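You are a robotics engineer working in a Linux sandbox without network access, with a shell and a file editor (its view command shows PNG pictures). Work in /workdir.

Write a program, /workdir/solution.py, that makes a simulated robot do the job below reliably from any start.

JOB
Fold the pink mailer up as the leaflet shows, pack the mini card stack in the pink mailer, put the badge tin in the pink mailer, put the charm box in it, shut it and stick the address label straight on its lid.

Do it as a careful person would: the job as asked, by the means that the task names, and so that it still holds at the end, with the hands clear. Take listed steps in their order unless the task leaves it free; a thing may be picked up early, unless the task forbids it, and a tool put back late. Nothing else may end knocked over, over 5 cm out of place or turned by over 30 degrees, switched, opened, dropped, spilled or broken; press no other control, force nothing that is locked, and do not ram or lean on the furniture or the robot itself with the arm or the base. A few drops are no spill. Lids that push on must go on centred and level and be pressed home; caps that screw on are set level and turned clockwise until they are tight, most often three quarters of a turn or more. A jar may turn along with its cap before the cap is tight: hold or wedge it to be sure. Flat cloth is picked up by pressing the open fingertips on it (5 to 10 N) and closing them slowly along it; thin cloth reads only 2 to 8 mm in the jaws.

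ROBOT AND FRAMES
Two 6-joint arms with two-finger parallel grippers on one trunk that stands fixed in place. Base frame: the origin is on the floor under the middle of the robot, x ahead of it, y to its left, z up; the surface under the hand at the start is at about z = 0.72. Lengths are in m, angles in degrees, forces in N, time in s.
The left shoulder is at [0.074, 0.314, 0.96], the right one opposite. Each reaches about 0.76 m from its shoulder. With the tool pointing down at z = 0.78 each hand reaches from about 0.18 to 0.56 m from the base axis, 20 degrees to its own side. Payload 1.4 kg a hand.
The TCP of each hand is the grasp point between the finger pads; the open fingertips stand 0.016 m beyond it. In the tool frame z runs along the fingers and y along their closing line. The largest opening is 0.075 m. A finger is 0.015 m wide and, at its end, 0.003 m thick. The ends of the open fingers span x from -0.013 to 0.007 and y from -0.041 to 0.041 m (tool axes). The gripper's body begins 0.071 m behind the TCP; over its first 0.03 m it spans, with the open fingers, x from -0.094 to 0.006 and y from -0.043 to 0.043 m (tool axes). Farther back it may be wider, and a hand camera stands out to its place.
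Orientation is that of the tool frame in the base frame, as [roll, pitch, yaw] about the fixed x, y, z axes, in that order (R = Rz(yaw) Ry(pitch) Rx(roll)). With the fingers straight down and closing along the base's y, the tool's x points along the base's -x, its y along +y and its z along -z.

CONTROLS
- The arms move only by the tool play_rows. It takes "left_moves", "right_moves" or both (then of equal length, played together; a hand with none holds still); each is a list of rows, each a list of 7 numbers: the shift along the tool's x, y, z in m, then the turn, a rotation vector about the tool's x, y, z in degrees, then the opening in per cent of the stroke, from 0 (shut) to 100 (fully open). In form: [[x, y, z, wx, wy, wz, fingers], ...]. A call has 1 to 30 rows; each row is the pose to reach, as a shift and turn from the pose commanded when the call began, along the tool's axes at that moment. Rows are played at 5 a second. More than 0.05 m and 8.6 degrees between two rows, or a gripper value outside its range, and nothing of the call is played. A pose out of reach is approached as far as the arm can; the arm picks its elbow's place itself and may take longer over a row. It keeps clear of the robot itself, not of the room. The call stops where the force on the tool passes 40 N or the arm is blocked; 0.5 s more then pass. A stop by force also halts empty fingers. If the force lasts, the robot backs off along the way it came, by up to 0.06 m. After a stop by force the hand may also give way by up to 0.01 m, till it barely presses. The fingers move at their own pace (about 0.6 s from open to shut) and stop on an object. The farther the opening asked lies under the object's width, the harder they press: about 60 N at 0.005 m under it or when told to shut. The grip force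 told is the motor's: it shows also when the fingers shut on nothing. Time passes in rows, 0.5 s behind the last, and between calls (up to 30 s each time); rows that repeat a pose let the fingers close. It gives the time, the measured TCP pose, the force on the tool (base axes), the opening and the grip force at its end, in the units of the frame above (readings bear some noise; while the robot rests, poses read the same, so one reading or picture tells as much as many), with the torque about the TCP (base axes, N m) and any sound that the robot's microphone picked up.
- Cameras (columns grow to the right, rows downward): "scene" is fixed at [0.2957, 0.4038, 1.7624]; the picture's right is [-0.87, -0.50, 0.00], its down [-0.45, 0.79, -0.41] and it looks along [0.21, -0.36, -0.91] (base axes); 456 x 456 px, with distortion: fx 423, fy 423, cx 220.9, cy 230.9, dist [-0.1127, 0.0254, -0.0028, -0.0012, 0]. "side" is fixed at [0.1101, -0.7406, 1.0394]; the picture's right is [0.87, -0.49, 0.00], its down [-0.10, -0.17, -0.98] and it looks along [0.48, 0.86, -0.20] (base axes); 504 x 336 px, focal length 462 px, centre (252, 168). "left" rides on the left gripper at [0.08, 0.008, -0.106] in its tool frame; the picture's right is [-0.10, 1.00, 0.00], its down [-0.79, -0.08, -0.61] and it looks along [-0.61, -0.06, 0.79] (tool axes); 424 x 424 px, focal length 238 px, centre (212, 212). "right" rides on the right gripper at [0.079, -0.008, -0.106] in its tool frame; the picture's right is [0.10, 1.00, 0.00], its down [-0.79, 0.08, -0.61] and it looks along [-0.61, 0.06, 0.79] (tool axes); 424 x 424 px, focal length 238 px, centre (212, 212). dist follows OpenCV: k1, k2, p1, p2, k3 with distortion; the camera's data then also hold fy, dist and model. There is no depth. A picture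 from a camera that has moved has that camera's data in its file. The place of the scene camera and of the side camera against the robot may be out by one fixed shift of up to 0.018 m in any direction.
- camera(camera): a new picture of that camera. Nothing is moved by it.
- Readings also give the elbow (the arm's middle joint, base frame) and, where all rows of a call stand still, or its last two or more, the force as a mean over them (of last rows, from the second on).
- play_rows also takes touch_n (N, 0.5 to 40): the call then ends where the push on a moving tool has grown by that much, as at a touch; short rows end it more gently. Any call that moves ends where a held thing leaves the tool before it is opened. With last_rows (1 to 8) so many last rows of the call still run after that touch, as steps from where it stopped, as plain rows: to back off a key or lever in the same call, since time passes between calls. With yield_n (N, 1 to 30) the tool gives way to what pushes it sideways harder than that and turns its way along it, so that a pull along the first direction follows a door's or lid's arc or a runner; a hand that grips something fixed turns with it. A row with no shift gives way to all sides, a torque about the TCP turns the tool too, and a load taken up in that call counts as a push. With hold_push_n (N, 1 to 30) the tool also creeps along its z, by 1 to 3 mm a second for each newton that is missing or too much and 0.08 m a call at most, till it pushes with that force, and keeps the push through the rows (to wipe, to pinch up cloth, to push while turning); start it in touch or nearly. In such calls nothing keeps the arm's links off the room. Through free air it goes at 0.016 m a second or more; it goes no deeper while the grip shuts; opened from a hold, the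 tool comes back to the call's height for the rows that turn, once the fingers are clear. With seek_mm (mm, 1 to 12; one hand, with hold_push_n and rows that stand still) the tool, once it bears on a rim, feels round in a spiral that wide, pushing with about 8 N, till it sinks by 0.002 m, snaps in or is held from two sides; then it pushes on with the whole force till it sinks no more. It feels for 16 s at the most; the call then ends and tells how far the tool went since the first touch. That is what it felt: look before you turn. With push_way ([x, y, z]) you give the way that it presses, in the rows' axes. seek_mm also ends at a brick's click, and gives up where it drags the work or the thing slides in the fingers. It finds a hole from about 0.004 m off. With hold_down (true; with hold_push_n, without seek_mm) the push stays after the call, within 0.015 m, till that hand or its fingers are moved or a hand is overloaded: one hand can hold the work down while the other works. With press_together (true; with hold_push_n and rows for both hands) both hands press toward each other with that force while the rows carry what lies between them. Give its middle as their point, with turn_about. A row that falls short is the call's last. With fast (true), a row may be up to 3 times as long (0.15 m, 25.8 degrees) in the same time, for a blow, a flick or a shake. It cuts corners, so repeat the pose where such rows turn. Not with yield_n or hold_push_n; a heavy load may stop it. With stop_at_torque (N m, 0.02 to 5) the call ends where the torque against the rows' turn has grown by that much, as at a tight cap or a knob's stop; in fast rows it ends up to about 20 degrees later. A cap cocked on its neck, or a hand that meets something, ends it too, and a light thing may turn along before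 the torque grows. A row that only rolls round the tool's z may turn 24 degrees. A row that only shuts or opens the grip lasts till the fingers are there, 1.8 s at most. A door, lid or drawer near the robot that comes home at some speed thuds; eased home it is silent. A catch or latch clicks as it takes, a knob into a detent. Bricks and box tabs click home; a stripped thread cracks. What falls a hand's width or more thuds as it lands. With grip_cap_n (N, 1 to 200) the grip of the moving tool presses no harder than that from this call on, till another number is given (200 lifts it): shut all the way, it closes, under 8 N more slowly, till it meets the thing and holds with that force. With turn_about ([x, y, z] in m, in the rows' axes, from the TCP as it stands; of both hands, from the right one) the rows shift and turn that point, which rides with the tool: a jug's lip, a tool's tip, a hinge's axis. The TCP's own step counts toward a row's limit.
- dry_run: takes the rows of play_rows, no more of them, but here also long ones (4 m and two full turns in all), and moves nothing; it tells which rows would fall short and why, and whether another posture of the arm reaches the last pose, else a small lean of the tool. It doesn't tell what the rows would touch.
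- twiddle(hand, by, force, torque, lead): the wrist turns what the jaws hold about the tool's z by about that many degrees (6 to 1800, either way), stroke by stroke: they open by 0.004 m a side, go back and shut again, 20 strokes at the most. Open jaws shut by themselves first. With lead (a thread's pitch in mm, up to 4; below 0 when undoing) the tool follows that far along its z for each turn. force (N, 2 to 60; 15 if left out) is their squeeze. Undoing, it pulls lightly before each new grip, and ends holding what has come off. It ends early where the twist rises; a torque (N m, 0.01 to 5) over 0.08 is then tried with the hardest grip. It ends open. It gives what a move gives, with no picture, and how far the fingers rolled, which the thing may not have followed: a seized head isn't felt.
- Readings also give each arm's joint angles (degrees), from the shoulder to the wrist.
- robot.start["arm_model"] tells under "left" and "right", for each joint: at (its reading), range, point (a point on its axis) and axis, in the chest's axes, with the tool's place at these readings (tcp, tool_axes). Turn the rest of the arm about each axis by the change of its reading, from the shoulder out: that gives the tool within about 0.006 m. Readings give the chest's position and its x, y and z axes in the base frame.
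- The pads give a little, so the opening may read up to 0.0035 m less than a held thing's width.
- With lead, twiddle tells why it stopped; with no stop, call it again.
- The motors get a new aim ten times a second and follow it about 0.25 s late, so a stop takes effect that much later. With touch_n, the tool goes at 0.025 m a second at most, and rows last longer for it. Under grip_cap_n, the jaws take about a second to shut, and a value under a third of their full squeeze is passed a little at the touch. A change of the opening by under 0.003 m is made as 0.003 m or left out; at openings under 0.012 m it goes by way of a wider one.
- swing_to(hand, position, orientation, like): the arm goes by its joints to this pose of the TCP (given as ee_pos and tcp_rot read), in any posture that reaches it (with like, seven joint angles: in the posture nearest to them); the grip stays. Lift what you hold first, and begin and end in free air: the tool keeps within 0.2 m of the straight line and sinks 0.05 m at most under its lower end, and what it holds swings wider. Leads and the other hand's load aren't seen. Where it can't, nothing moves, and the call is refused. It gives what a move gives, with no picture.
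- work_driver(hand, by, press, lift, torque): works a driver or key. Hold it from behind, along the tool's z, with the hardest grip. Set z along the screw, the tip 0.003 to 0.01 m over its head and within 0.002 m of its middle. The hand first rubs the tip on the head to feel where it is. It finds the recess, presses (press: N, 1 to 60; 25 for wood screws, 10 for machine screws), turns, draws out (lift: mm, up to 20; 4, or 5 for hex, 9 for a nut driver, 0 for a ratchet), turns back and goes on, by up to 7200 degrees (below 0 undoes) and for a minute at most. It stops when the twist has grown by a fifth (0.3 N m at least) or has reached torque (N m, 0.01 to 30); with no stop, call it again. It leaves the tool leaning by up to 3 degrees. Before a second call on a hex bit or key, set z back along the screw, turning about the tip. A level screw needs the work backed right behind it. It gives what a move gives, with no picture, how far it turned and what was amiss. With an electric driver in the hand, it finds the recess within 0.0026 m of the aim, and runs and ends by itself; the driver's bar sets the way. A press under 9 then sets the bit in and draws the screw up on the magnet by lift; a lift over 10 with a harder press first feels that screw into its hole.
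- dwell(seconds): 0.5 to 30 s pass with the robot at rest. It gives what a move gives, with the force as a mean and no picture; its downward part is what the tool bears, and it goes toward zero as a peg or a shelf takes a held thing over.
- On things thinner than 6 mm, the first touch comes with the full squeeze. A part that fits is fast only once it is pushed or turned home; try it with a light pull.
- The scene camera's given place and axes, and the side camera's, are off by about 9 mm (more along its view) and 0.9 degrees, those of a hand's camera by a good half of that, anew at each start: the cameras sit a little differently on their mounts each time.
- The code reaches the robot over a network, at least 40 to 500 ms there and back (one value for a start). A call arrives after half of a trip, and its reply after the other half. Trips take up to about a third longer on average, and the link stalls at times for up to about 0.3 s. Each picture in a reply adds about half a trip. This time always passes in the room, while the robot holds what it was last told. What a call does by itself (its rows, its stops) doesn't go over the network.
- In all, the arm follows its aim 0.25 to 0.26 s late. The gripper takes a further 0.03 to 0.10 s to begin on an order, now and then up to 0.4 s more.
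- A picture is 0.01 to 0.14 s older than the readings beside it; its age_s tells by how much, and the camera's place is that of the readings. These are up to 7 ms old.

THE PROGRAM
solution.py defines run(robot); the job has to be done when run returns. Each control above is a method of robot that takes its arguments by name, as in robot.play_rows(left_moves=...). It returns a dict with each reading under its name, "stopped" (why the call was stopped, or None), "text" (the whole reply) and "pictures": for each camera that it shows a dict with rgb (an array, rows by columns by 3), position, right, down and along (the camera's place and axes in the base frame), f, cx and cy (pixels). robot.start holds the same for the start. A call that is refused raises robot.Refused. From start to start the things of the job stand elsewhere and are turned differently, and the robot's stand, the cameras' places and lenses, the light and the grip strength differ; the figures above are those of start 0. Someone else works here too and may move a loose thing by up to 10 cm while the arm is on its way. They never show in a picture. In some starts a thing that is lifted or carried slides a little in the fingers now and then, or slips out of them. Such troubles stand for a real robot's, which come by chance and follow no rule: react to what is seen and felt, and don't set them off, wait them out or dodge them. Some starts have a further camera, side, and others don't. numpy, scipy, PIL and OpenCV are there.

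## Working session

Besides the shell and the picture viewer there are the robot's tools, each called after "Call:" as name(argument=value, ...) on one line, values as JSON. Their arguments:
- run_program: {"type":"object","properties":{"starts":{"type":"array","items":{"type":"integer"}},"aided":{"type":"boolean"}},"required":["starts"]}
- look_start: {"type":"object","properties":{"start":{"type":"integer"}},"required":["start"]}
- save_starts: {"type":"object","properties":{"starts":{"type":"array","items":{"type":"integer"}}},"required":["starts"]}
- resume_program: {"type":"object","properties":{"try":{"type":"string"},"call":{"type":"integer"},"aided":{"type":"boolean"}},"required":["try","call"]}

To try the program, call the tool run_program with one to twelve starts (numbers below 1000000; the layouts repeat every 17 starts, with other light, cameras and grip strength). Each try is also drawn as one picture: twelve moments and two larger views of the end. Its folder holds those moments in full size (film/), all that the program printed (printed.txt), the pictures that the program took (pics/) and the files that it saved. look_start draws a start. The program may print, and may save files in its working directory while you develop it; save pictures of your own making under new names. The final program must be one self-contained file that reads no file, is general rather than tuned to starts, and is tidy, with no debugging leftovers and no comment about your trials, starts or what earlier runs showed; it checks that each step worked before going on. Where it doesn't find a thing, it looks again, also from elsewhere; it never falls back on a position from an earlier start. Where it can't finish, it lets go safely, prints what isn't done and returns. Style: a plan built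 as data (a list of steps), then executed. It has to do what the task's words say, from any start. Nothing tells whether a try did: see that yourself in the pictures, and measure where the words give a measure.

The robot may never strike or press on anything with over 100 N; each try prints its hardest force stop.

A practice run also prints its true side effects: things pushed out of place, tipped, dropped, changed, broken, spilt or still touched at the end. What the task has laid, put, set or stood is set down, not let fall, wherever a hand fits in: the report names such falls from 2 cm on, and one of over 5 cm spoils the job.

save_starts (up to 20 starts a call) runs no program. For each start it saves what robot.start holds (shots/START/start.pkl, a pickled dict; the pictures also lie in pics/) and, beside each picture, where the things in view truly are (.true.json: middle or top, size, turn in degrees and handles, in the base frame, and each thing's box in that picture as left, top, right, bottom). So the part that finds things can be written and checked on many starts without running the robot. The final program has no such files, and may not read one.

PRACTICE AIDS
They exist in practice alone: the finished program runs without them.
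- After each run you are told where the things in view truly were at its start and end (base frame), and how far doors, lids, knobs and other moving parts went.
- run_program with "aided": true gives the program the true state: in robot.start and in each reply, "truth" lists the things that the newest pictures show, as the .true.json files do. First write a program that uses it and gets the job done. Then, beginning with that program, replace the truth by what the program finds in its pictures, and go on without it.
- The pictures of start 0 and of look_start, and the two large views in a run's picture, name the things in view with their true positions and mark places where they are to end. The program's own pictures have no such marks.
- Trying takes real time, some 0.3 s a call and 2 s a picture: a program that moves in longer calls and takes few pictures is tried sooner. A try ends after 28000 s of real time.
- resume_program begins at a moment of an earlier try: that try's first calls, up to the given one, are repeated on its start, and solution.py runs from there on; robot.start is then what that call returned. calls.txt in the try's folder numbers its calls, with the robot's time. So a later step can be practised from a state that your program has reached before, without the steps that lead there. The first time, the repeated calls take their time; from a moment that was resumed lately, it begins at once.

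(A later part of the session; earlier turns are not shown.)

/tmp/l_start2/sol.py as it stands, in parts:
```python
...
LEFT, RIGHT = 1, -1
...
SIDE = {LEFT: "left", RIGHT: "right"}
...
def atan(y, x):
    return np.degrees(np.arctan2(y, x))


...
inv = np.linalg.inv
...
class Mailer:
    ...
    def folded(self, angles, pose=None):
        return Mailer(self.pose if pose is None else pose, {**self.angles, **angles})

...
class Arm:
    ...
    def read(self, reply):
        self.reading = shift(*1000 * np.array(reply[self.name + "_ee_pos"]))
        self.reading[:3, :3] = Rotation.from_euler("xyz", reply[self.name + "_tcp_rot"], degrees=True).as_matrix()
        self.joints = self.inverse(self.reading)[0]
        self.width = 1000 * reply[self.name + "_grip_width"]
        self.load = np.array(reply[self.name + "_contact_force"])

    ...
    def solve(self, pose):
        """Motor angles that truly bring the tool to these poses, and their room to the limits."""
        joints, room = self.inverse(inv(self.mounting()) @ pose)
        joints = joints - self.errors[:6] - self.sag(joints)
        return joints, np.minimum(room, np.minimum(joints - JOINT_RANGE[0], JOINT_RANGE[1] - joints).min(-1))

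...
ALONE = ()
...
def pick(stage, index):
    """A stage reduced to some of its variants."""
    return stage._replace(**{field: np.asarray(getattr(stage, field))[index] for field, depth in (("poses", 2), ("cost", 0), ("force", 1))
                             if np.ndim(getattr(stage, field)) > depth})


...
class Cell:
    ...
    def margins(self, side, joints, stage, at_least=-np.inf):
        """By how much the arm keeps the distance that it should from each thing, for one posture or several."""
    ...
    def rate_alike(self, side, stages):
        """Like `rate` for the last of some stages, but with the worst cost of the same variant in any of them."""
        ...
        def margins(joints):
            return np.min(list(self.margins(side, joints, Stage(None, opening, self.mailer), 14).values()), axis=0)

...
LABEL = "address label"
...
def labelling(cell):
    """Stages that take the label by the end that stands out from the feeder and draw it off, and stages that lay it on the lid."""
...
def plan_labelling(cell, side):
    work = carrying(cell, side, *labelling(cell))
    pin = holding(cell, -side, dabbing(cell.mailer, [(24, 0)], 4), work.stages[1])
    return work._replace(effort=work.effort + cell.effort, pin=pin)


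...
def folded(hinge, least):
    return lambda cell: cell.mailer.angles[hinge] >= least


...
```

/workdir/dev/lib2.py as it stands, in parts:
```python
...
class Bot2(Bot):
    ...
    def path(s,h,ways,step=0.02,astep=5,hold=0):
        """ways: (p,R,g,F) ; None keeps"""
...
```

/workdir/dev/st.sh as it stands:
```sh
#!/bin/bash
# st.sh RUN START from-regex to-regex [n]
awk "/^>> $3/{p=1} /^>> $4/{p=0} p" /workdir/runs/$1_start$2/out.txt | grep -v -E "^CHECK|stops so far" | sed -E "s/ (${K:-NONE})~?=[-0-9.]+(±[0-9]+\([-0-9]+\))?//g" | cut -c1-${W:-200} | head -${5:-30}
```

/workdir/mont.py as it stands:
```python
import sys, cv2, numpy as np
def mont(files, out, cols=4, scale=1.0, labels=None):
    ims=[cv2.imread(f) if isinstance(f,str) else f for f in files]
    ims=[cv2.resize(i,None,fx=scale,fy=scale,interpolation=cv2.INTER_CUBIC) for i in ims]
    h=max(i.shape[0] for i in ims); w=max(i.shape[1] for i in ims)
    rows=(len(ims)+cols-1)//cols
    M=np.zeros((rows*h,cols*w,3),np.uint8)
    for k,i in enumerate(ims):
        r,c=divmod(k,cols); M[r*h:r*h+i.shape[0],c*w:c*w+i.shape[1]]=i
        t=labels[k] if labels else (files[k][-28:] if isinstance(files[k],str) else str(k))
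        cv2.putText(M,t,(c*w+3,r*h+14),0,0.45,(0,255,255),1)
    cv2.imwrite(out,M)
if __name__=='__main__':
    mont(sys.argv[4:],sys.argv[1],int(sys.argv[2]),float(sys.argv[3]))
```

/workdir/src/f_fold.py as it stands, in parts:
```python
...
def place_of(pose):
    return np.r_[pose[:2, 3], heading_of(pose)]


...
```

```bash
cd /workdir; ls runs/051_start38/pics | grep png | awk -F_ '$1>=718 && $1<=745' | tr '\n' ' '; ls runs/051_start35/pics | grep png | awk -F_ '$1>=778 && $1<=822' | tr '\n' ' ';  ls runs/051_start25/pics | grep png | awk -F_ '$1>=650 && $1<=664' | tr '\n' ' '; P=runs/051_start38/pics; Q=runs/051_start35/pics; python3 mont.py v/a.png 4 1.1 $P/720_right.png $P/743_right.png $P/730_left.png $Q/791_left.png $Q/814_left.png runs/051_start20/pics/694_left.png runs/051_start20/pics/698_left.png runs/051_start25/pics/654_left.png
```

```text
719_scene.png 721_scene.png 728_scene.png 732_right.png 736_left.png 740_right.png 742_scene.png 744_scene.png 780_right.png 781_scene.png 786_left.png 787_scene.png 789_scene.png 793_right.png 797_left.png 798_scene.png 802_right.png 804_scene.png 806_scene.png 808_scene.png 810_scene.png 812_scene.png 814_scene.png 816_scene.png 651_scene.png 653_scene.png 655_scene.png 657_scene.png 659_scene.png 661_scene.png 664_right.png [ WARN:0@0.007] global loadsave.cpp:275 findDecoder imread_('runs/051_start38/pics/720_right.png'): can't open/read file: check file path/integrity
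[ WARN:0@0.007] global loadsave.cpp:275 findDecoder imread_('runs/051_start38/pics/743_right.png'): can't open/read file: check file path/integrity
[ WARN:0@0.007] global loadsave.cpp:275 findDecoder imread_('runs/051_start38/pics/730_left.png'): can't open/read file: check file path/integrity
[ WARN:0@0.007] global loadsave.cpp:275 findDecoder imread_('runs/051_start35/pics/791_left.png'): can't open/read file: check file path/integrity
[ WARN:0@0.007] global loadsave.cpp:275 findDecoder imread_('runs/051_start35/pics/814_left.png'): can't open/read file: check file path/integrity
[ WARN:0@0.007] global loadsave.cpp:275 findDecoder imread_('runs/051_start20/pics/694_left.png'): can't open/read file: check file path/integrity
[ WARN:0@0.007] global loadsave.cpp:275 findDecoder imread_('runs/051_start20/pics/698_left.png'): can't open/read file: check file path/integrity
[ WARN:0@0.007] global loadsave.cpp:275 findDecoder imread_('runs/051_start25/pics/654_left.png'): can't open/read file: check file path/integrity
Traceback (most recent call last):
  File "/workdir/mont.py", line 14, in <module>
    mont(sys.argv[4:],sys.argv[1],int(sys.argv[2]),float(sys.argv[3]))
    ~~~~^^^^^^^^^^^^^^^^^^^^^^^^^^^^^^^^^^^^^^^^^^^^^^^^^^^^^^^^^^^^^^
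  File "/workdir/mont.py", line 4, in mont
    ims=[cv2.resize(i,None,fx=scale,fy=scale,interpolation=cv2.INTER_CUBIC) for i in ims]
         ~~~~~~~~~~^^^^^^^^^^^^^^^^^^^^^^^^^^^^^^^^^^^^^^^^^^^^^^^^^^^^^^^^
cv2.error: OpenCV(4.12.0) /io/opencv/modules/imgproc/src/resize.cpp:4208: error: (-215:Assertion failed) !ssize.empty() in function 'resize'
```

View /workdir/v/a.png

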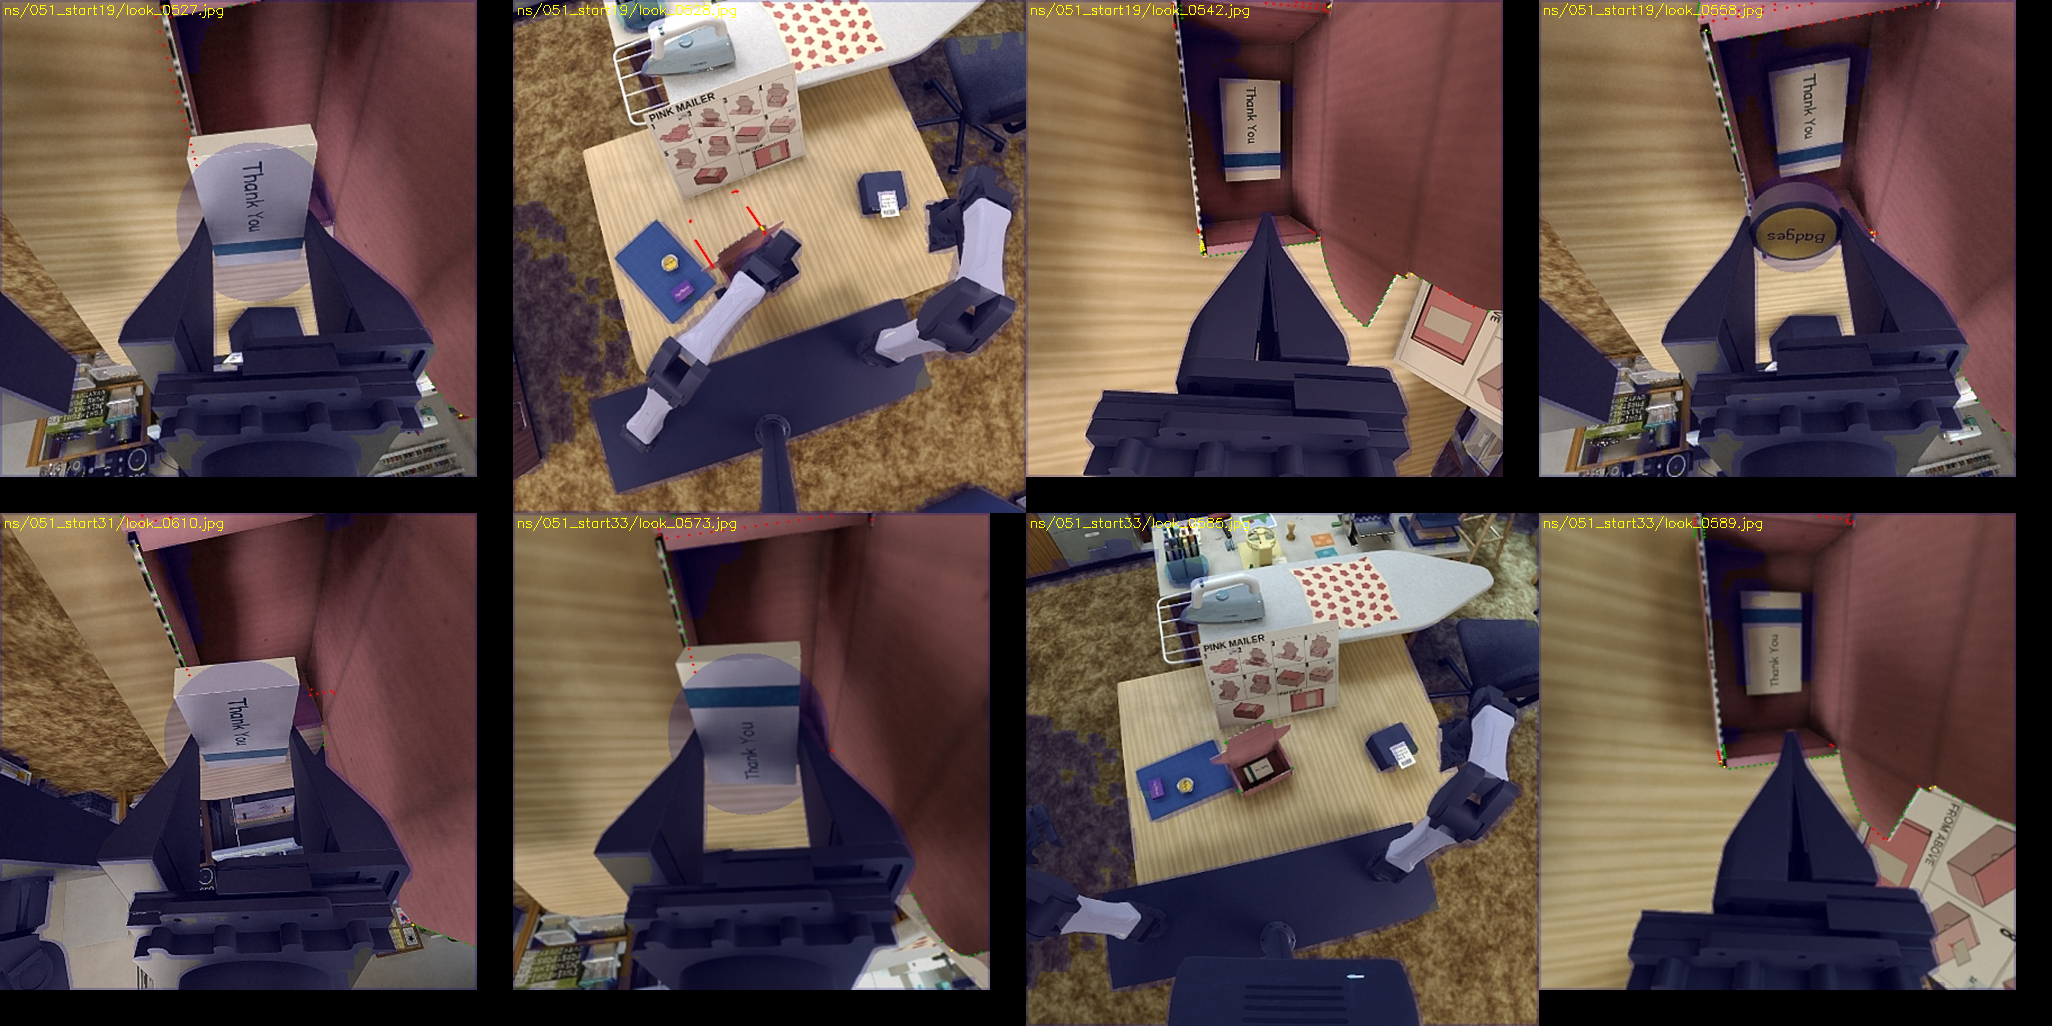

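```bash
cd /workdir; ls runs/051_start38/pics | grep png | tail -32 | tr '\n' ' '; echo; ls runs/051_start35/pics | grep png | tail -22 | tr '\n' ' '; echo;  ls runs/051_start20/pics | grep png | tail -9 | tr '\n' ' '
```

```text
775_left.png 782_scene.png 785_right.png 788_right.png 790_scene.png 794_left.png 797_left.png 800_left.png 805_right.png 809_right.png 813_right.png 815_scene.png 818_right.png 822_right.png 824_scene.png 827_left.png 831_left.png 834_left.png 838_right.png 841_right.png 844_right.png 848_left.png 854_scene.png 855_scene.png 858_right.png 863_left.png 869_scene.png 870_scene.png 873_right.png 878_left.png 884_scene.png 885_scene.png 
804_scene.png 806_scene.png 808_scene.png 810_scene.png 812_scene.png 814_scene.png 816_scene.png 823_right.png 827_right.png 833_scene.png 838_left.png 845_scene.png 848_right.png 851_right.png 857_scene.png 861_left.png 864_left.png 866_left.png 869_left.png 876_left.png 882_scene.png 884_scene.png 
735_scene.png 741_left.png 742_scene.png 745_left.png 747_left.png 750_left.png 756_left.png 762_scene.png 764_scene.png 
```

```bash
cd /workdir; P=runs/051_start38/pics; Q=runs/051_start35/pics; R=runs/051_start20/pics; ls $P | grep png | awk -F_ '$1>=755 && $1<=790' | tr '\n' ' '; python3 mont.py v/a.png 4 1.1 $P/$(ls $P | grep right.png | awk -F_ '$1<770' | tail -1) $P/775_left.png $P/788_right.png $Q/838_left.png $Q/861_left.png $R/741_left.png $R/745_left.png $R/747_left.png
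```

```text
761_right.png 765_right.png 771_scene.png 775_left.png 782_scene.png 785_right.png 788_right.png 790_scene.png 
```

View /workdir/v/a.png

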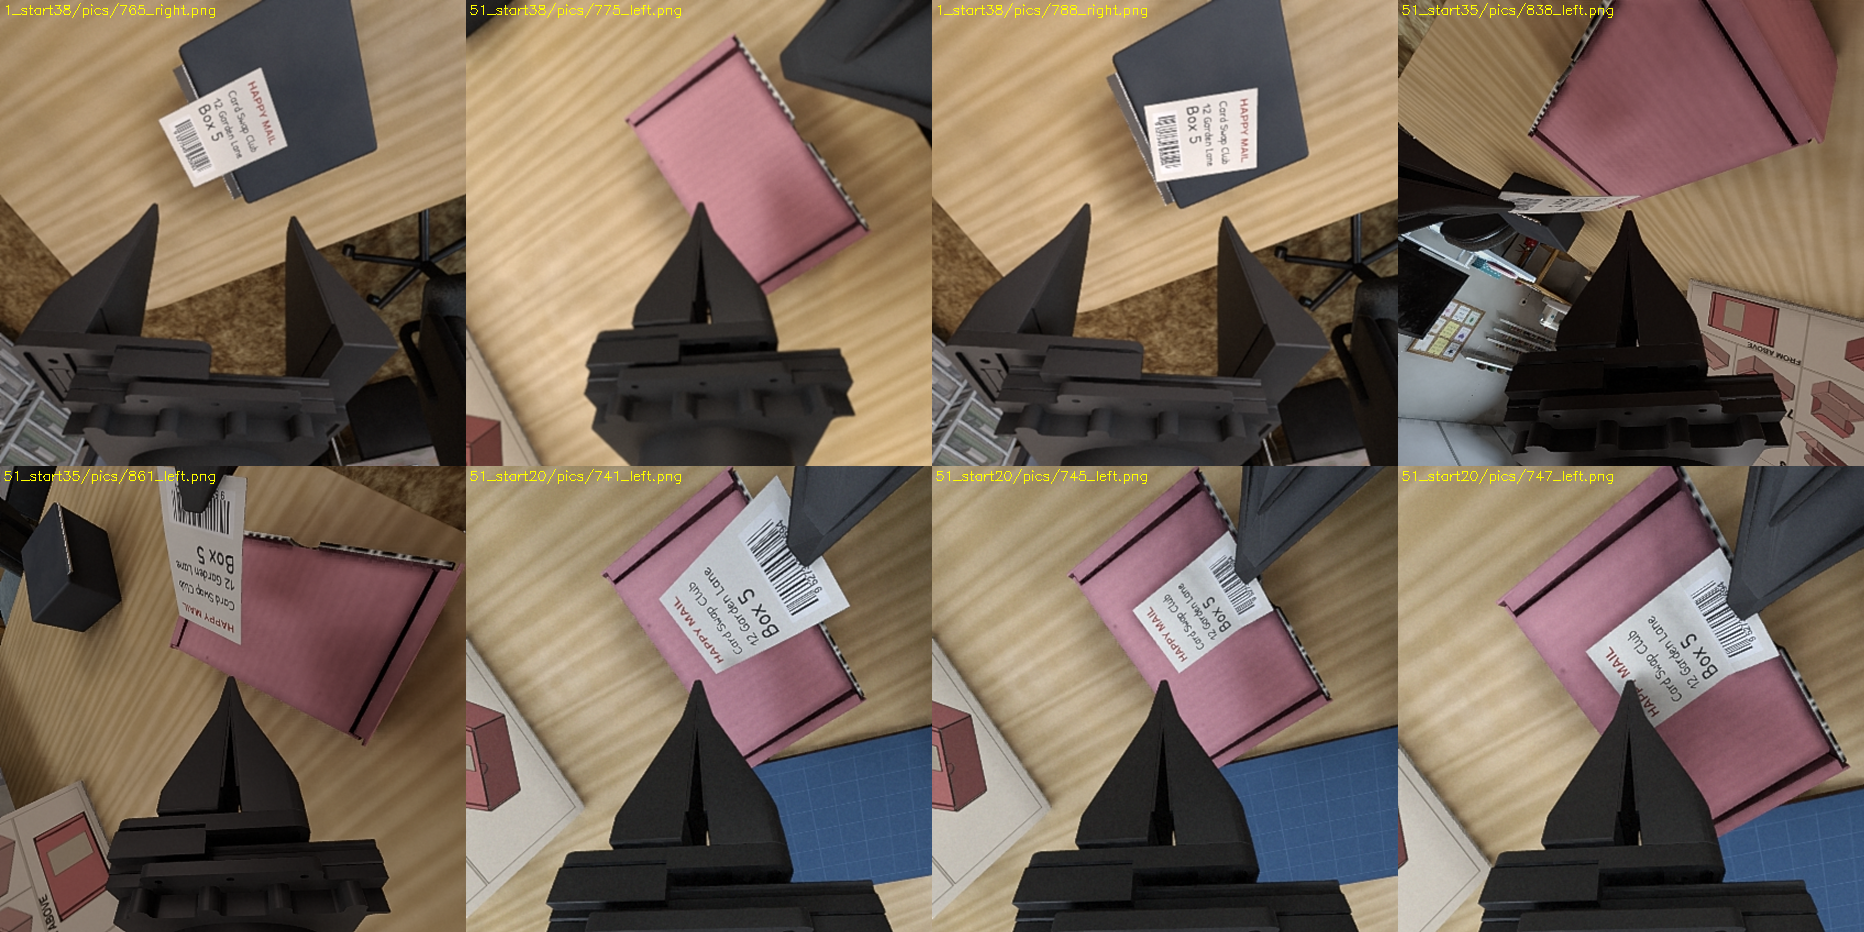

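```bash
cd /workdir; P=runs/051_start38/pics; cat > /tmp/c.py <<'E'
import cv2,sys
a=[cv2.imread(f'runs/051_start38/pics/{n}_scene.png') for n in (771,782)]
for i,x in enumerate(a): cv2.imwrite(f'/tmp/c{i}.png',cv2.resize(x[130:270,300:440],None,fx=3,fy=3,interpolation=cv2.INTER_CUBIC))
E
python3 /tmp/c.py; L27=$(ls runs/051_start27/pics/*left.png | tail -5 | head -4); L28=$(ls runs/051_start28/pics/*left.png | tail -5 | head -2); python3 mont.py v/a.png 4 1.0 /tmp/c0.png /tmp/c1.png $L28 $L27; for s in 28 31 74; do awk '/^>> lay/{p=1} p' runs/051_start$s/out.txt | grep -E "label in|label on|laid|things|peeled|found" | sed -E 's/ +/ /g; s/mcs.* al/al/; s/\|.*//' | cut -c1-110; done; awk '/^>> lay/{p=1} p' runs/051_start38/out.txt | head -12 | cut -c1-150
```

```text
>> lay the label on the lid [61 min, cpu 127 s]
 found #746 address label 0.77 [-3.1 0.7 -0.7]
#752 t1462 peeled tip[ -68.1 -423.5 140.1] err[-0.8 1. 0.5] F[ 1.4 0.1 -2.9] w0.4 lag [6. 1.] 
 label in hand 0.6464747276364103 [ 3.7 -0.7 0. 0. -0. -1.8]
#760 t1478 laid tip[-34.5 -19.2 70.7] err[-1.3 0. -1.2] F[ 0.1 -0. 1.8] w0.4 lag [5. 0.] 
 things al[-10. -21. 64.] 87/3
CHECKPOINT #767 t1488 lay the label on the lid
>> press the label on [64 min, cpu 130 s]
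 label on lid 0.6839321851730346 [-10.3 -2.1 0. 0. -0. -4.2]
 things al[-10. -21. 64.] 87/3
CHECKPOINT #779 t1523 press the label on
>> lay the label on the lid [72 min, cpu 220 s]
 found #767 address label 0.72 [-3.1 1.7 0.2]
#773 t1638 peeled tip[ 50.9 -277.1 145.1] err[-1.6 1.6 -0.6] F[ 0.2 0.5 -1.9] w0.3 lag [8. 1.] 
 label in hand 0.7350900677397857 [ 5.3 -2.5 0. -0. -0. -1. ]
#780 t1652 laid tip[-34.9 -16.9 71.3] err[0.5 0.2 4.7] F[-1.9 -1.7 2.3] w0.3 lag [10. 2.] 
 things al[-11. -18. 63.] -90/3
CHECKPOINT #787 t1663 lay the label on the lid
>> press the label on [74 min, cpu 222 s]
 label on lid 0.6936064932411278 [-10.7 -1.3 -0. -0. 0. -0. ]
 things al[-11. -19. 63.] -89/3
CHECKPOINT #798 t1698 press the label on
>> lay the label on the lid [67 min, cpu 161 s]
 found #734 address label 0.79 [-5.2 0.9 -0.6]
#740 t1543 peeled tip[ 15.1 -342.2 144.4] err[-0.3 1.6 1.4] F[ 0.6 1.4 -1.2] w0.3 lag [7. 1.] 
 label in hand 0.6675552117620152 [10.2 -3.3 -0. 0. -0. -0.7]
#749 t1562 laid tip[-37.9 -16.6 73.1] err[ 0.1 -0.5 -1.1] F[-0.2 -1.5 1.8] w0.3 lag [2. 0.] 
 things al[ -7. -15. 64.] -87/3
CHECKPOINT #756 t1573 lay the label on the lid
>> press the label on [69 min, cpu 163 s]
 label on lid 0.687126756257688 [-7.5 2.5 0. -0. -0. 1.9]
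 things al[ -8. -15. 64.] -87/3
CHECKPOINT #767 t1607 press the label on
>> lay the label on the lid [64 min, cpu 138 s]
   thread left 0.1s room 20 effort 20 {'mailer': (-8, 0)} 60/-112/36
   thread right 0.1s room 19 effort 0 {} -123/57/12
   found #720 address label 0.82 [ 0.9  1.7 -0.3]
   thread left 0.1s room 20 effort 20 {'mailer': (-8, 0)} 60/-112/36
#726 t1475 peeled tip[  26.2 -359.4  139.8] err[-1.   0.  -1.2] F[ 0.   0.7 -1.7] w0.0 lag [8. 1.] | [415. -79. 721.] 4.0 0 lfe~=89 riw=92 liw~=91 lwt
   look #730 143 0.63 d[ 1.4 -0.4  1.9 -0.5  0.1 -0.2] moved[-1.8  1.   0.3] ±2.0 fw=89±4(89) bw=92±2(91) l=90±2(91) tf=90±4(88) lfe=93±4(89) lbe=89±4
   label in hand 0.18921178008248607 False
   TROUBLE the label is not in the fingers
#730 t1485 then | [415. -79. 721.] 4.0 0 lfe~=89 riw~=92 liw=91 lwt=88 low=90 rwt=88 fw=89 row~=90 rbe~=90 rfe~=89 rlw~=103 bw=91 lbe=90 llw=102 l=91 
   look #737 142 0.73 d[ 1.7 -4.2  2.  -0.5  0.1  0. ] moved[ 0.2 -3.9  0.2] ±2.6 fw=89±4(89) bw=92±2(91) l=90±4(91) tf=90±4(88) lfe=93±4(89) lbe=89±4
   thread right 0.3s room 38 effort 0 {} 116/-34/24
```

View /workdir/v/a.png

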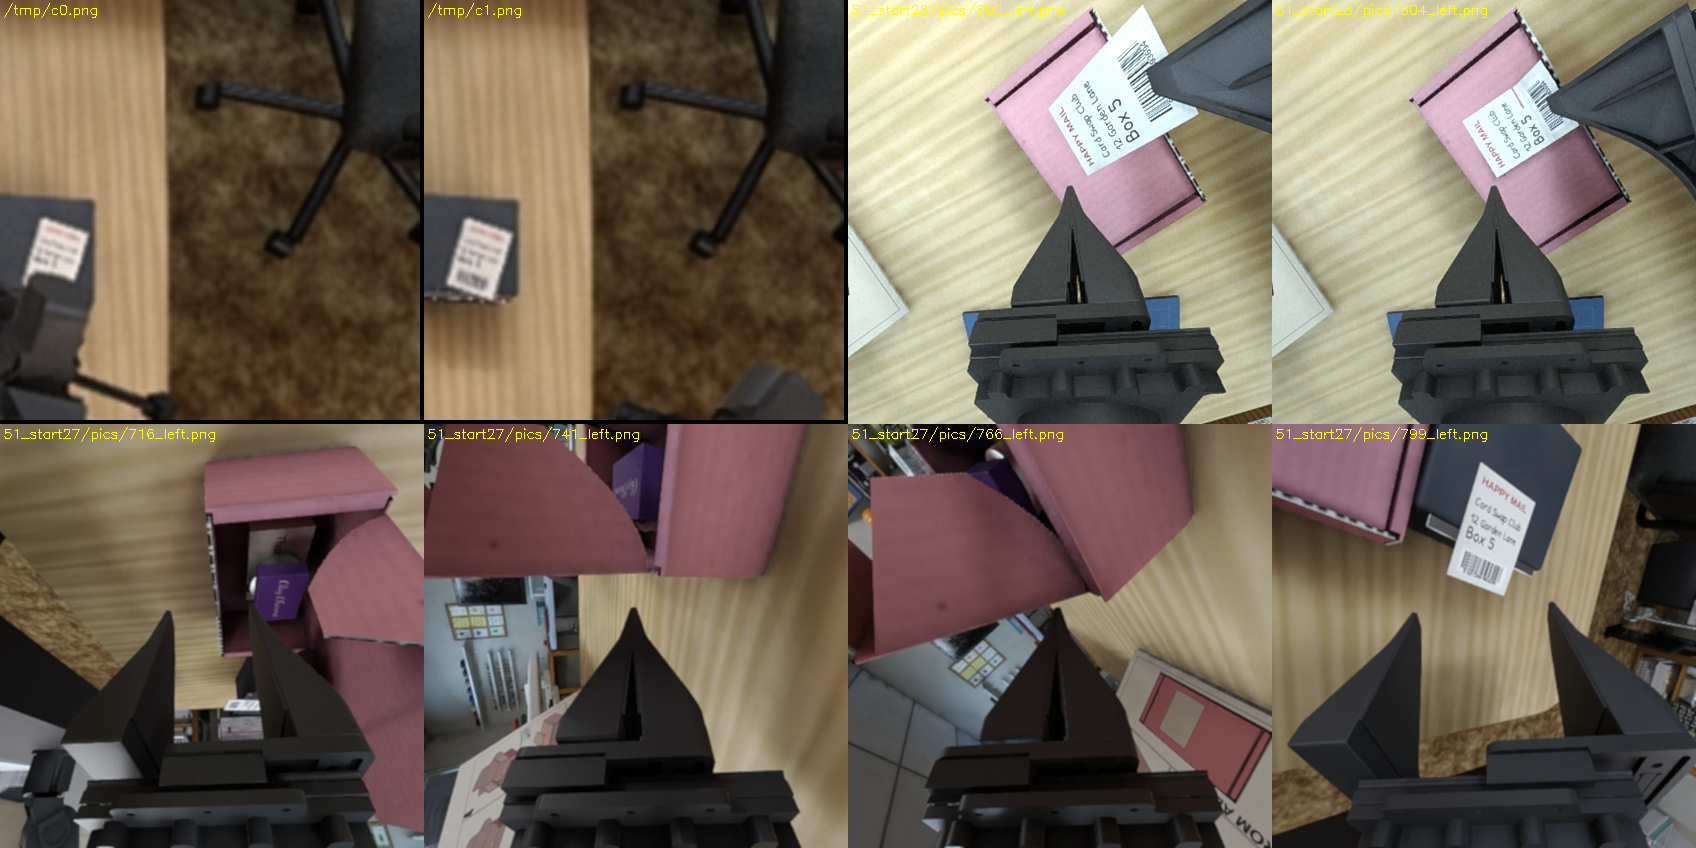

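```bash
cd /workdir/dev; cat > ck.py <<'E'
"""load a checkpoint of a real run into a planner-only cell"""
import sys,os,glob,pickle,numpy as np
sys.path.insert(0,os.path.dirname(os.path.abspath(__file__)))
def prog():
    src=''.join(open(f).read()+'\n\n' for f in sorted(glob.glob('/workdir/src/[a-k]_*.py')))
    G={'say':lambda *a:None,'__name__':'sol'}; exec(compile(src,'sol','exec'),G); return G
def load(G,run,start,step=None,before=None):
    fs=sorted(glob.glob(f'/workdir/runs/{run}_start{start}/ck_*.pkl')); ds=[pickle.load(open(f,'rb')) for f in fs]
    d=[x for x in ds if x['step']==step][-1] if step else [x for x in ds if x['n']<before][-1]
    blank=pickle.load(open(f'/workdir/shots/{start%17}/start.pkl','rb')); c=G['Cell'](type('R',(),{'start':blank}))
    arms=d.pop('arms'); m=d.pop('mailer'); c.blocks={k:G['Block'](*v) for k,v in d.pop('blocks').items()}; c.__dict__.update(d); c.mailer=G['Mailer'](*m)
    for k in c.arms: c.arms[k].__dict__.update(arms[k])
    return c
E
cat > /tmp/t.py <<'E'
import sys; sys.path.insert(0,'/workdir/dev'); from ck import *
np.set_printoptions(precision=1,suppress=True,linewidth=200)
G=prog(); globals().update(G)
for s in (38,35,20,27,28,31,74,85,19,25,30,33):
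    try: c=load(G,'051',s,'shut the lid')
    except IndexError: c=load(G,'051',s,'crease the tuck flap'); c.mailer=c.mailer.folded({'lid':90,'tuck flap':90})
    o=[]
    for side in (RIGHT,LEFT):
        try:
            w=plan_labelling(c,side); g=inv(c.places[LABEL])@w.stages[0][1].poses
            o.append(f'{SIDE[side]} eff {w.effort:.0f} pitch {np.degrees(np.arcsin(-g[2,2])):.0f} yaw {atan(g[1,2],g[0,2]):.0f} fin {g[1,0]:.1f}')
        except Trouble: o.append('-')
    print(s,place_of(c.places[LABEL]),place_of(c.mailer.pose),o)
E
timeout 200 python3 /tmp/t.py
```

```text
38 [ 501.  -437.9    0.9] [415.1 -81.2   3.2] ['right eff 38 pitch 55 yaw -20 fin -0.9', '-']
35 [ 520.1 -421.4  -27. ] [ 420.1 -121.    19. ] ['right eff 6 pitch 35 yaw 0 fin -1.0', '-']
20 [ 384.3 -491.8   19.6] [400.3 -44.7   7.4] ['right eff 7 pitch 35 yaw 10 fin 1.0', '-']
27 [ 384.1 -299.6  -10. ] [ 435.6 -159.5   -9.2] ['right eff 39 pitch 35 yaw -10 fin -1.0', 'left eff 16 pitch 35 yaw -20 fin 0.9']
28 [ 421.9 -458.8    2.5] [369.9 -32.1  10.9] ['right eff 8 pitch 40 yaw -10 fin -1.0', '-']
31 [ 520.  -316.4    2.7] [398.3 -46.7   5.9] ['right eff 8 pitch 45 yaw 0 fin -1.0', '-']
74 [ 447.1 -383.    25.1] [394.4 -56.9   0.3] ['right eff 12 pitch 35 yaw 20 fin 0.9', '-']
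85 [ 499.2 -317.3  -32. ] [407.1  -3.   -5.9] ['right eff 5 pitch 30 yaw 0 fin -1.0', 'left eff 10 pitch 30 yaw -20 fin -0.9']
19 [ 441.4 -527.9  -11.7] [397.  -72.9   6.7] ['right eff 6 pitch 35 yaw 0 fin -1.0', '-']
25 [ 452.9 -513.1   36.3] [417.8 -51.5   1.4] ['right eff 7 pitch 35 yaw 10 fin 1.0', '-']
30 [ 422.6 -548.7   11.7] [385.9 -68.4  12.5] ['right eff 5 pitch 35 yaw -0 fin 1.0', '-']
33 [ 370.8 -499.5   13.4] [413.8 -47.6   5.6] ['right eff 7 pitch 30 yaw 10 fin 1.0', '-']
```

```bash
cd /workdir/dev; cat > /tmp/t.py <<'E'
import sys; sys.path.insert(0,'/workdir/dev'); from ck import *
np.set_printoptions(precision=0,suppress=True,linewidth=200)
G=prog(); globals().update(G)
c=load(G,'051',38,'shut the lid')
legs=[[s._replace(other=ALONE,cost=0.0) for s in leg] for leg in labelling(c)]
for leg in legs:
    cost=c.rate_alike(RIGHT,leg)[1].reshape(9,7,2); print(np.c_[cost[...,0].T,np.full(7,-1),cost[...,1].T])
i=np.ravel_multi_index((4,2,1),(9,7,2))
for leg in legs:
  for st in leg:
    q,room=c.arms[RIGHT].solve(st.poses[i]); print(q,room,{k:round(v) for k,v in c.margins(RIGHT,q,pick(st,i)).items() if v<0})
P=pickle.load(open('places.pkl','rb'))
for l in range(17): print(l,place_of(P[l][LABEL][0]),end=' | ')
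E
timeout 200 python3 /tmp/t.py
```

```text
[[ 0.  0.  0.  0.  0.  7. inf inf inf -1.  0.  0.  0.  0.  0.  0.  0.  0.  0.]
 [ 0.  0.  0.  0.  0. 14. inf inf inf -1.  0.  0.  0.  0.  0.  0.  0.  0.  0.]
 [ 0.  0.  0.  0.  0. inf inf inf inf -1.  0.  0.  0.  0.  0.  0.  0.  0.  0.]
 [ 0.  0.  0.  0.  0. inf inf inf inf -1.  0.  0.  0.  0.  0.  0.  0.  0.  0.]
 [ 0.  0.  0.  0.  0. inf inf inf inf -1.  0.  0.  0.  0.  0.  0.  0.  0.  0.]
 [ 0.  0.  0.  0.  0. inf inf inf inf -1.  0.  0.  0.  0.  0.  0.  0.  0.  0.]
 [ 0.  0.  0.  0.  0. inf inf inf inf -1.  0.  0.  0.  0.  0.  0.  0.  0.  0.]]
[[inf inf inf inf inf inf inf inf inf -1. inf inf inf inf inf inf inf inf inf]
 [inf inf inf inf inf inf inf inf inf -1. inf inf inf inf inf inf inf inf inf]
 [inf inf inf inf inf inf inf inf inf -1. inf inf inf inf inf inf inf inf inf]
 [30. 34. inf inf inf inf 23. 18. 13. -1. inf inf inf inf inf inf inf 36. 31.]
 [16. 18. 27. inf inf inf 22.  2.  1. -1. inf inf inf inf inf inf 30. 20. 18.]
 [ 5.  7. 12. 22. inf inf 17.  0.  0. -1. inf inf inf inf inf 24. 14.  8.  7.]
 [ 0.  1.  2.  8. 15. 18.  9.  0.  0. -1. inf inf inf inf inf  9.  3.  1.  1.]]
[-39.  23. 142. -32.  57.  63.] 33.35706106636684 {}
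[-35.  34. 135. -38.  60.  66.] 40.110531258941336 {}
[-35.  34. 135. -38.  60.  66.] 40.110531258941336 {}
[-36.  30. 137. -36.  59.  65.] 38.09691097257479 {}
[-37.  17. 136. -22.  59.  65.] 39.01432804347064 {}
[ 39.   6. 159. -37. 119. 111.] 6.5313596073354745 {}
[ 39.  33. 159. -64. 118. 110.] 6.933686185596073 {}
[ 39.  32. 160. -63. 118. 110.] 6.916853693125603 {}
[ 42.  31. 163. -65. 120. 112.] 4.924017916234348 {'mailer': -21}
[ 43.  15. 164. -50. 121. 113.] 4.150855902138517 {}
0 [ 491. -324.  -32.] | 1 [ 518. -432.  -29.] | 2 [ 430. -528.  -12.] | 3 [ 382. -495.   18.] | 4 [ 507. -438.    0.] | 5 [ 469. -506.   -3.] | 6 [ 458. -385.   24.] | 7 [ 348. -449.  -26.] | 8 [ 456. -515.   35.] | 9 [ 370. -524.   30.] | 10 [ 381. -304.  -11.] | 11 [ 422. -469.    0.] | 12 [ 388. -345.   -8.] | 13 [ 439. -551.   10.] | 14 [ 516. -315.    2.] | 15 [ 425. -420.  -10.] | 16 [ 376. -505.   12.] | 
```

```bash
cd /workdir; python3 mont.py v/a.png 4 0.75 $(for s in 35 74 19 30; do n=$(awk '/^>> fold the right wing/{p=1} /^>> crease the tuck/{p=0} p' runs/051_start$s/out.txt | grep " look #" | sed -n 3p | sed -E 's/.*#([0-9]+) .*/\1/'); printf "runs/051_start$s/look_%04d.jpg " $n; done); export K="l|tf|[lr][fb]e|rwt|low|row|lwt|fw|bw|liw|riw"; for s in 35 74 30; do W=150 dev/st.sh 051 $s 'fold the right wing' 'crease the tuck' 30 | grep -v thread | sed -E 's/ +/ /g'; done
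```

```text
>> fold the right wing in [54 min, cpu 166 s]
 look #659 190 0.71 d[ 0.1 -1.3 0.8 0.3 0.3 0.3] moved[ 1. 1.4 -0.1] ±1.0 llw=101±3(102)
 look #663 129 0.82 d[-0.2 0.4 0.9 0.1 -0. 0.7] moved[-0.3 1.7 0.3] ±1.5 llw=100±4(102)
#665 t1270 in tip[ 80.1 -116.7 122.7] err[ 2.4 -0.9 2.1] F[ 2.1 -2.9 -0.8] w0.0 lag [4. 1.] | [400. -55. 721.] 6.0 0 llw=102 rlw=-0.9
#668 t1286 held tip[ 40. -42.7 115.8] err[-1.6 -2.3 -1. ] F[-3. -0.2 2.3] w0.0 lag [5. 2.] | [398. -56. 722.] 7.0 0 llw=102 rlw=171
 look #676 59 0.51 d[2.6 0.6 0.4 0.2 0. 1. ] moved[ 0.6 -0.6 0.4] ±2.9 rlw=96±6(102)
 look #677 45 0.92 d[ 1.4 0.3 0.9 0.1 -0. 0.4] moved[-0.5 -0.9 -0.3] ±3.7 llw=100±5(102) rlw=0±6(102)
 look #677 60 0.53 d[ 1.3 0.6 0.1 0.1 -0. 0.5] moved[-0.1 0.4 0.1] ±2.7 rlw=0±6(102)
 RESCUE {'rlw': (0, 102.5)}
#677 t1304 done | [398. -56. 721.] 6.0 0 llw=102 rlw=102
>> fold the right wing in [55 min, cpu 146 s]
 look #618 97 0.78 d[-0.1 1.8 1.3 -0.3 0.3 -0.3] moved[2.3 1.4 0.2] ±2.7 llw=89±2(103)
 RESCUE {'llw': (89, 103.1)}
 look #622 99 0.75 d[-1.7 2.4 2.2 0.8 0.4 0.6] moved[ 0.5 -0.4 0.9] ±1.7 llw=103±5(103)
#624 t1302 in tip[ 80.8 -116.8 118.9] err[ 0.5 -1.1 -0.8] F[-1.3 -1.6 1.3] w0.0 lag [7. 1.] | [399. -43. 722.] -1.0 0 rlw=-0.9 llw=103
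#627 t1319 held tip[ 43.2 -42.7 115.6] err[-1. -2.1 -1.4] F[-0.5 -0.3 -0.9] w0.0 lag [13. 3.] | [401. -44. 721.] 1.0 0 rlw=170 llw=103
 look #635 74 0.58 d[-1.5 1.9 1.7 0.7 0.3 -0.1] moved[ 1.1 -0.6 0.3] ±2.4 rlw=96±6(102)
 look #636 35 0.99 d[-2.4 2.8 2.2 0.8 0.4 -0.7] moved[ 0.2 0.3 -0.3] ±3.8 llw=103±5(103) rlw=0±6(102)
 look #636 75 0.57 d[-1.3 2.1 0.9 0.7 0.3 -0.2] moved[ 1.1 -0.7 0.5] ±2.5 rlw=0±6(102)
 RESCUE {'rlw': (0, 101.9)}
#636 t1338 done | [400. -43. 721.] 0.0 0 rlw=102 llw=103
>> fold the right wing in [57 min, cpu 139 s]
 look #656 199 0.69 d[-1.2 0.2 2.3 0.4 0.7 -0. ] moved[ 1.9 -2.6 0.1] ±1.0 llw=99±3(103)
 look #660 125 0.91 d[-2.4 1.4 0.8 -0. 0.6 0.5] moved[-1.2 1.1 0.6] ±1.8 llw=101±3(103)
#662 t1370 in tip[ 81.3 -115.7 120.8] err[ 1.3 -0. 0.8] F[ 1.6 -1.8 -1.1] w0.0 lag [4. 1.] | [401. -66. 722.] 13.0 0 llw=103
#665 t1387 held tip[ 43.2 -42.1 115.8] err[-0.2 -1.6 -1.3] F[-4.7 -1.3 1.4] w0.0 lag [9. 2.] | [402. -66. 722.] 13.0 0 rlw=172 llw=102
 look #673 76 0.57 d[-2.9 -0.1 0.6 0.2 0.6 0.4] moved[ 0.7 -0.8 -0.1] ±2.5 rlw=96±6(103)
 look #674 1 0.79 d[-3.4 0.6 0.8 -0. 0.6 0.5] moved[ 0.2 -0. -0.1] ±4.5 llw=101±5(102) rlw=98±6(103)
 look #674 9 0.13 d[-15.9 6.1 1. -0.1 0.6 -10.9] moved[-12.3 5.6 -11.4] ±4.3 llw=101±5(102) rlw=96±6(103)
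 LOOK FAILED
#676 t1406 done | [402. -66. 721.] 13.0 0 rlw=103 llw=102
```

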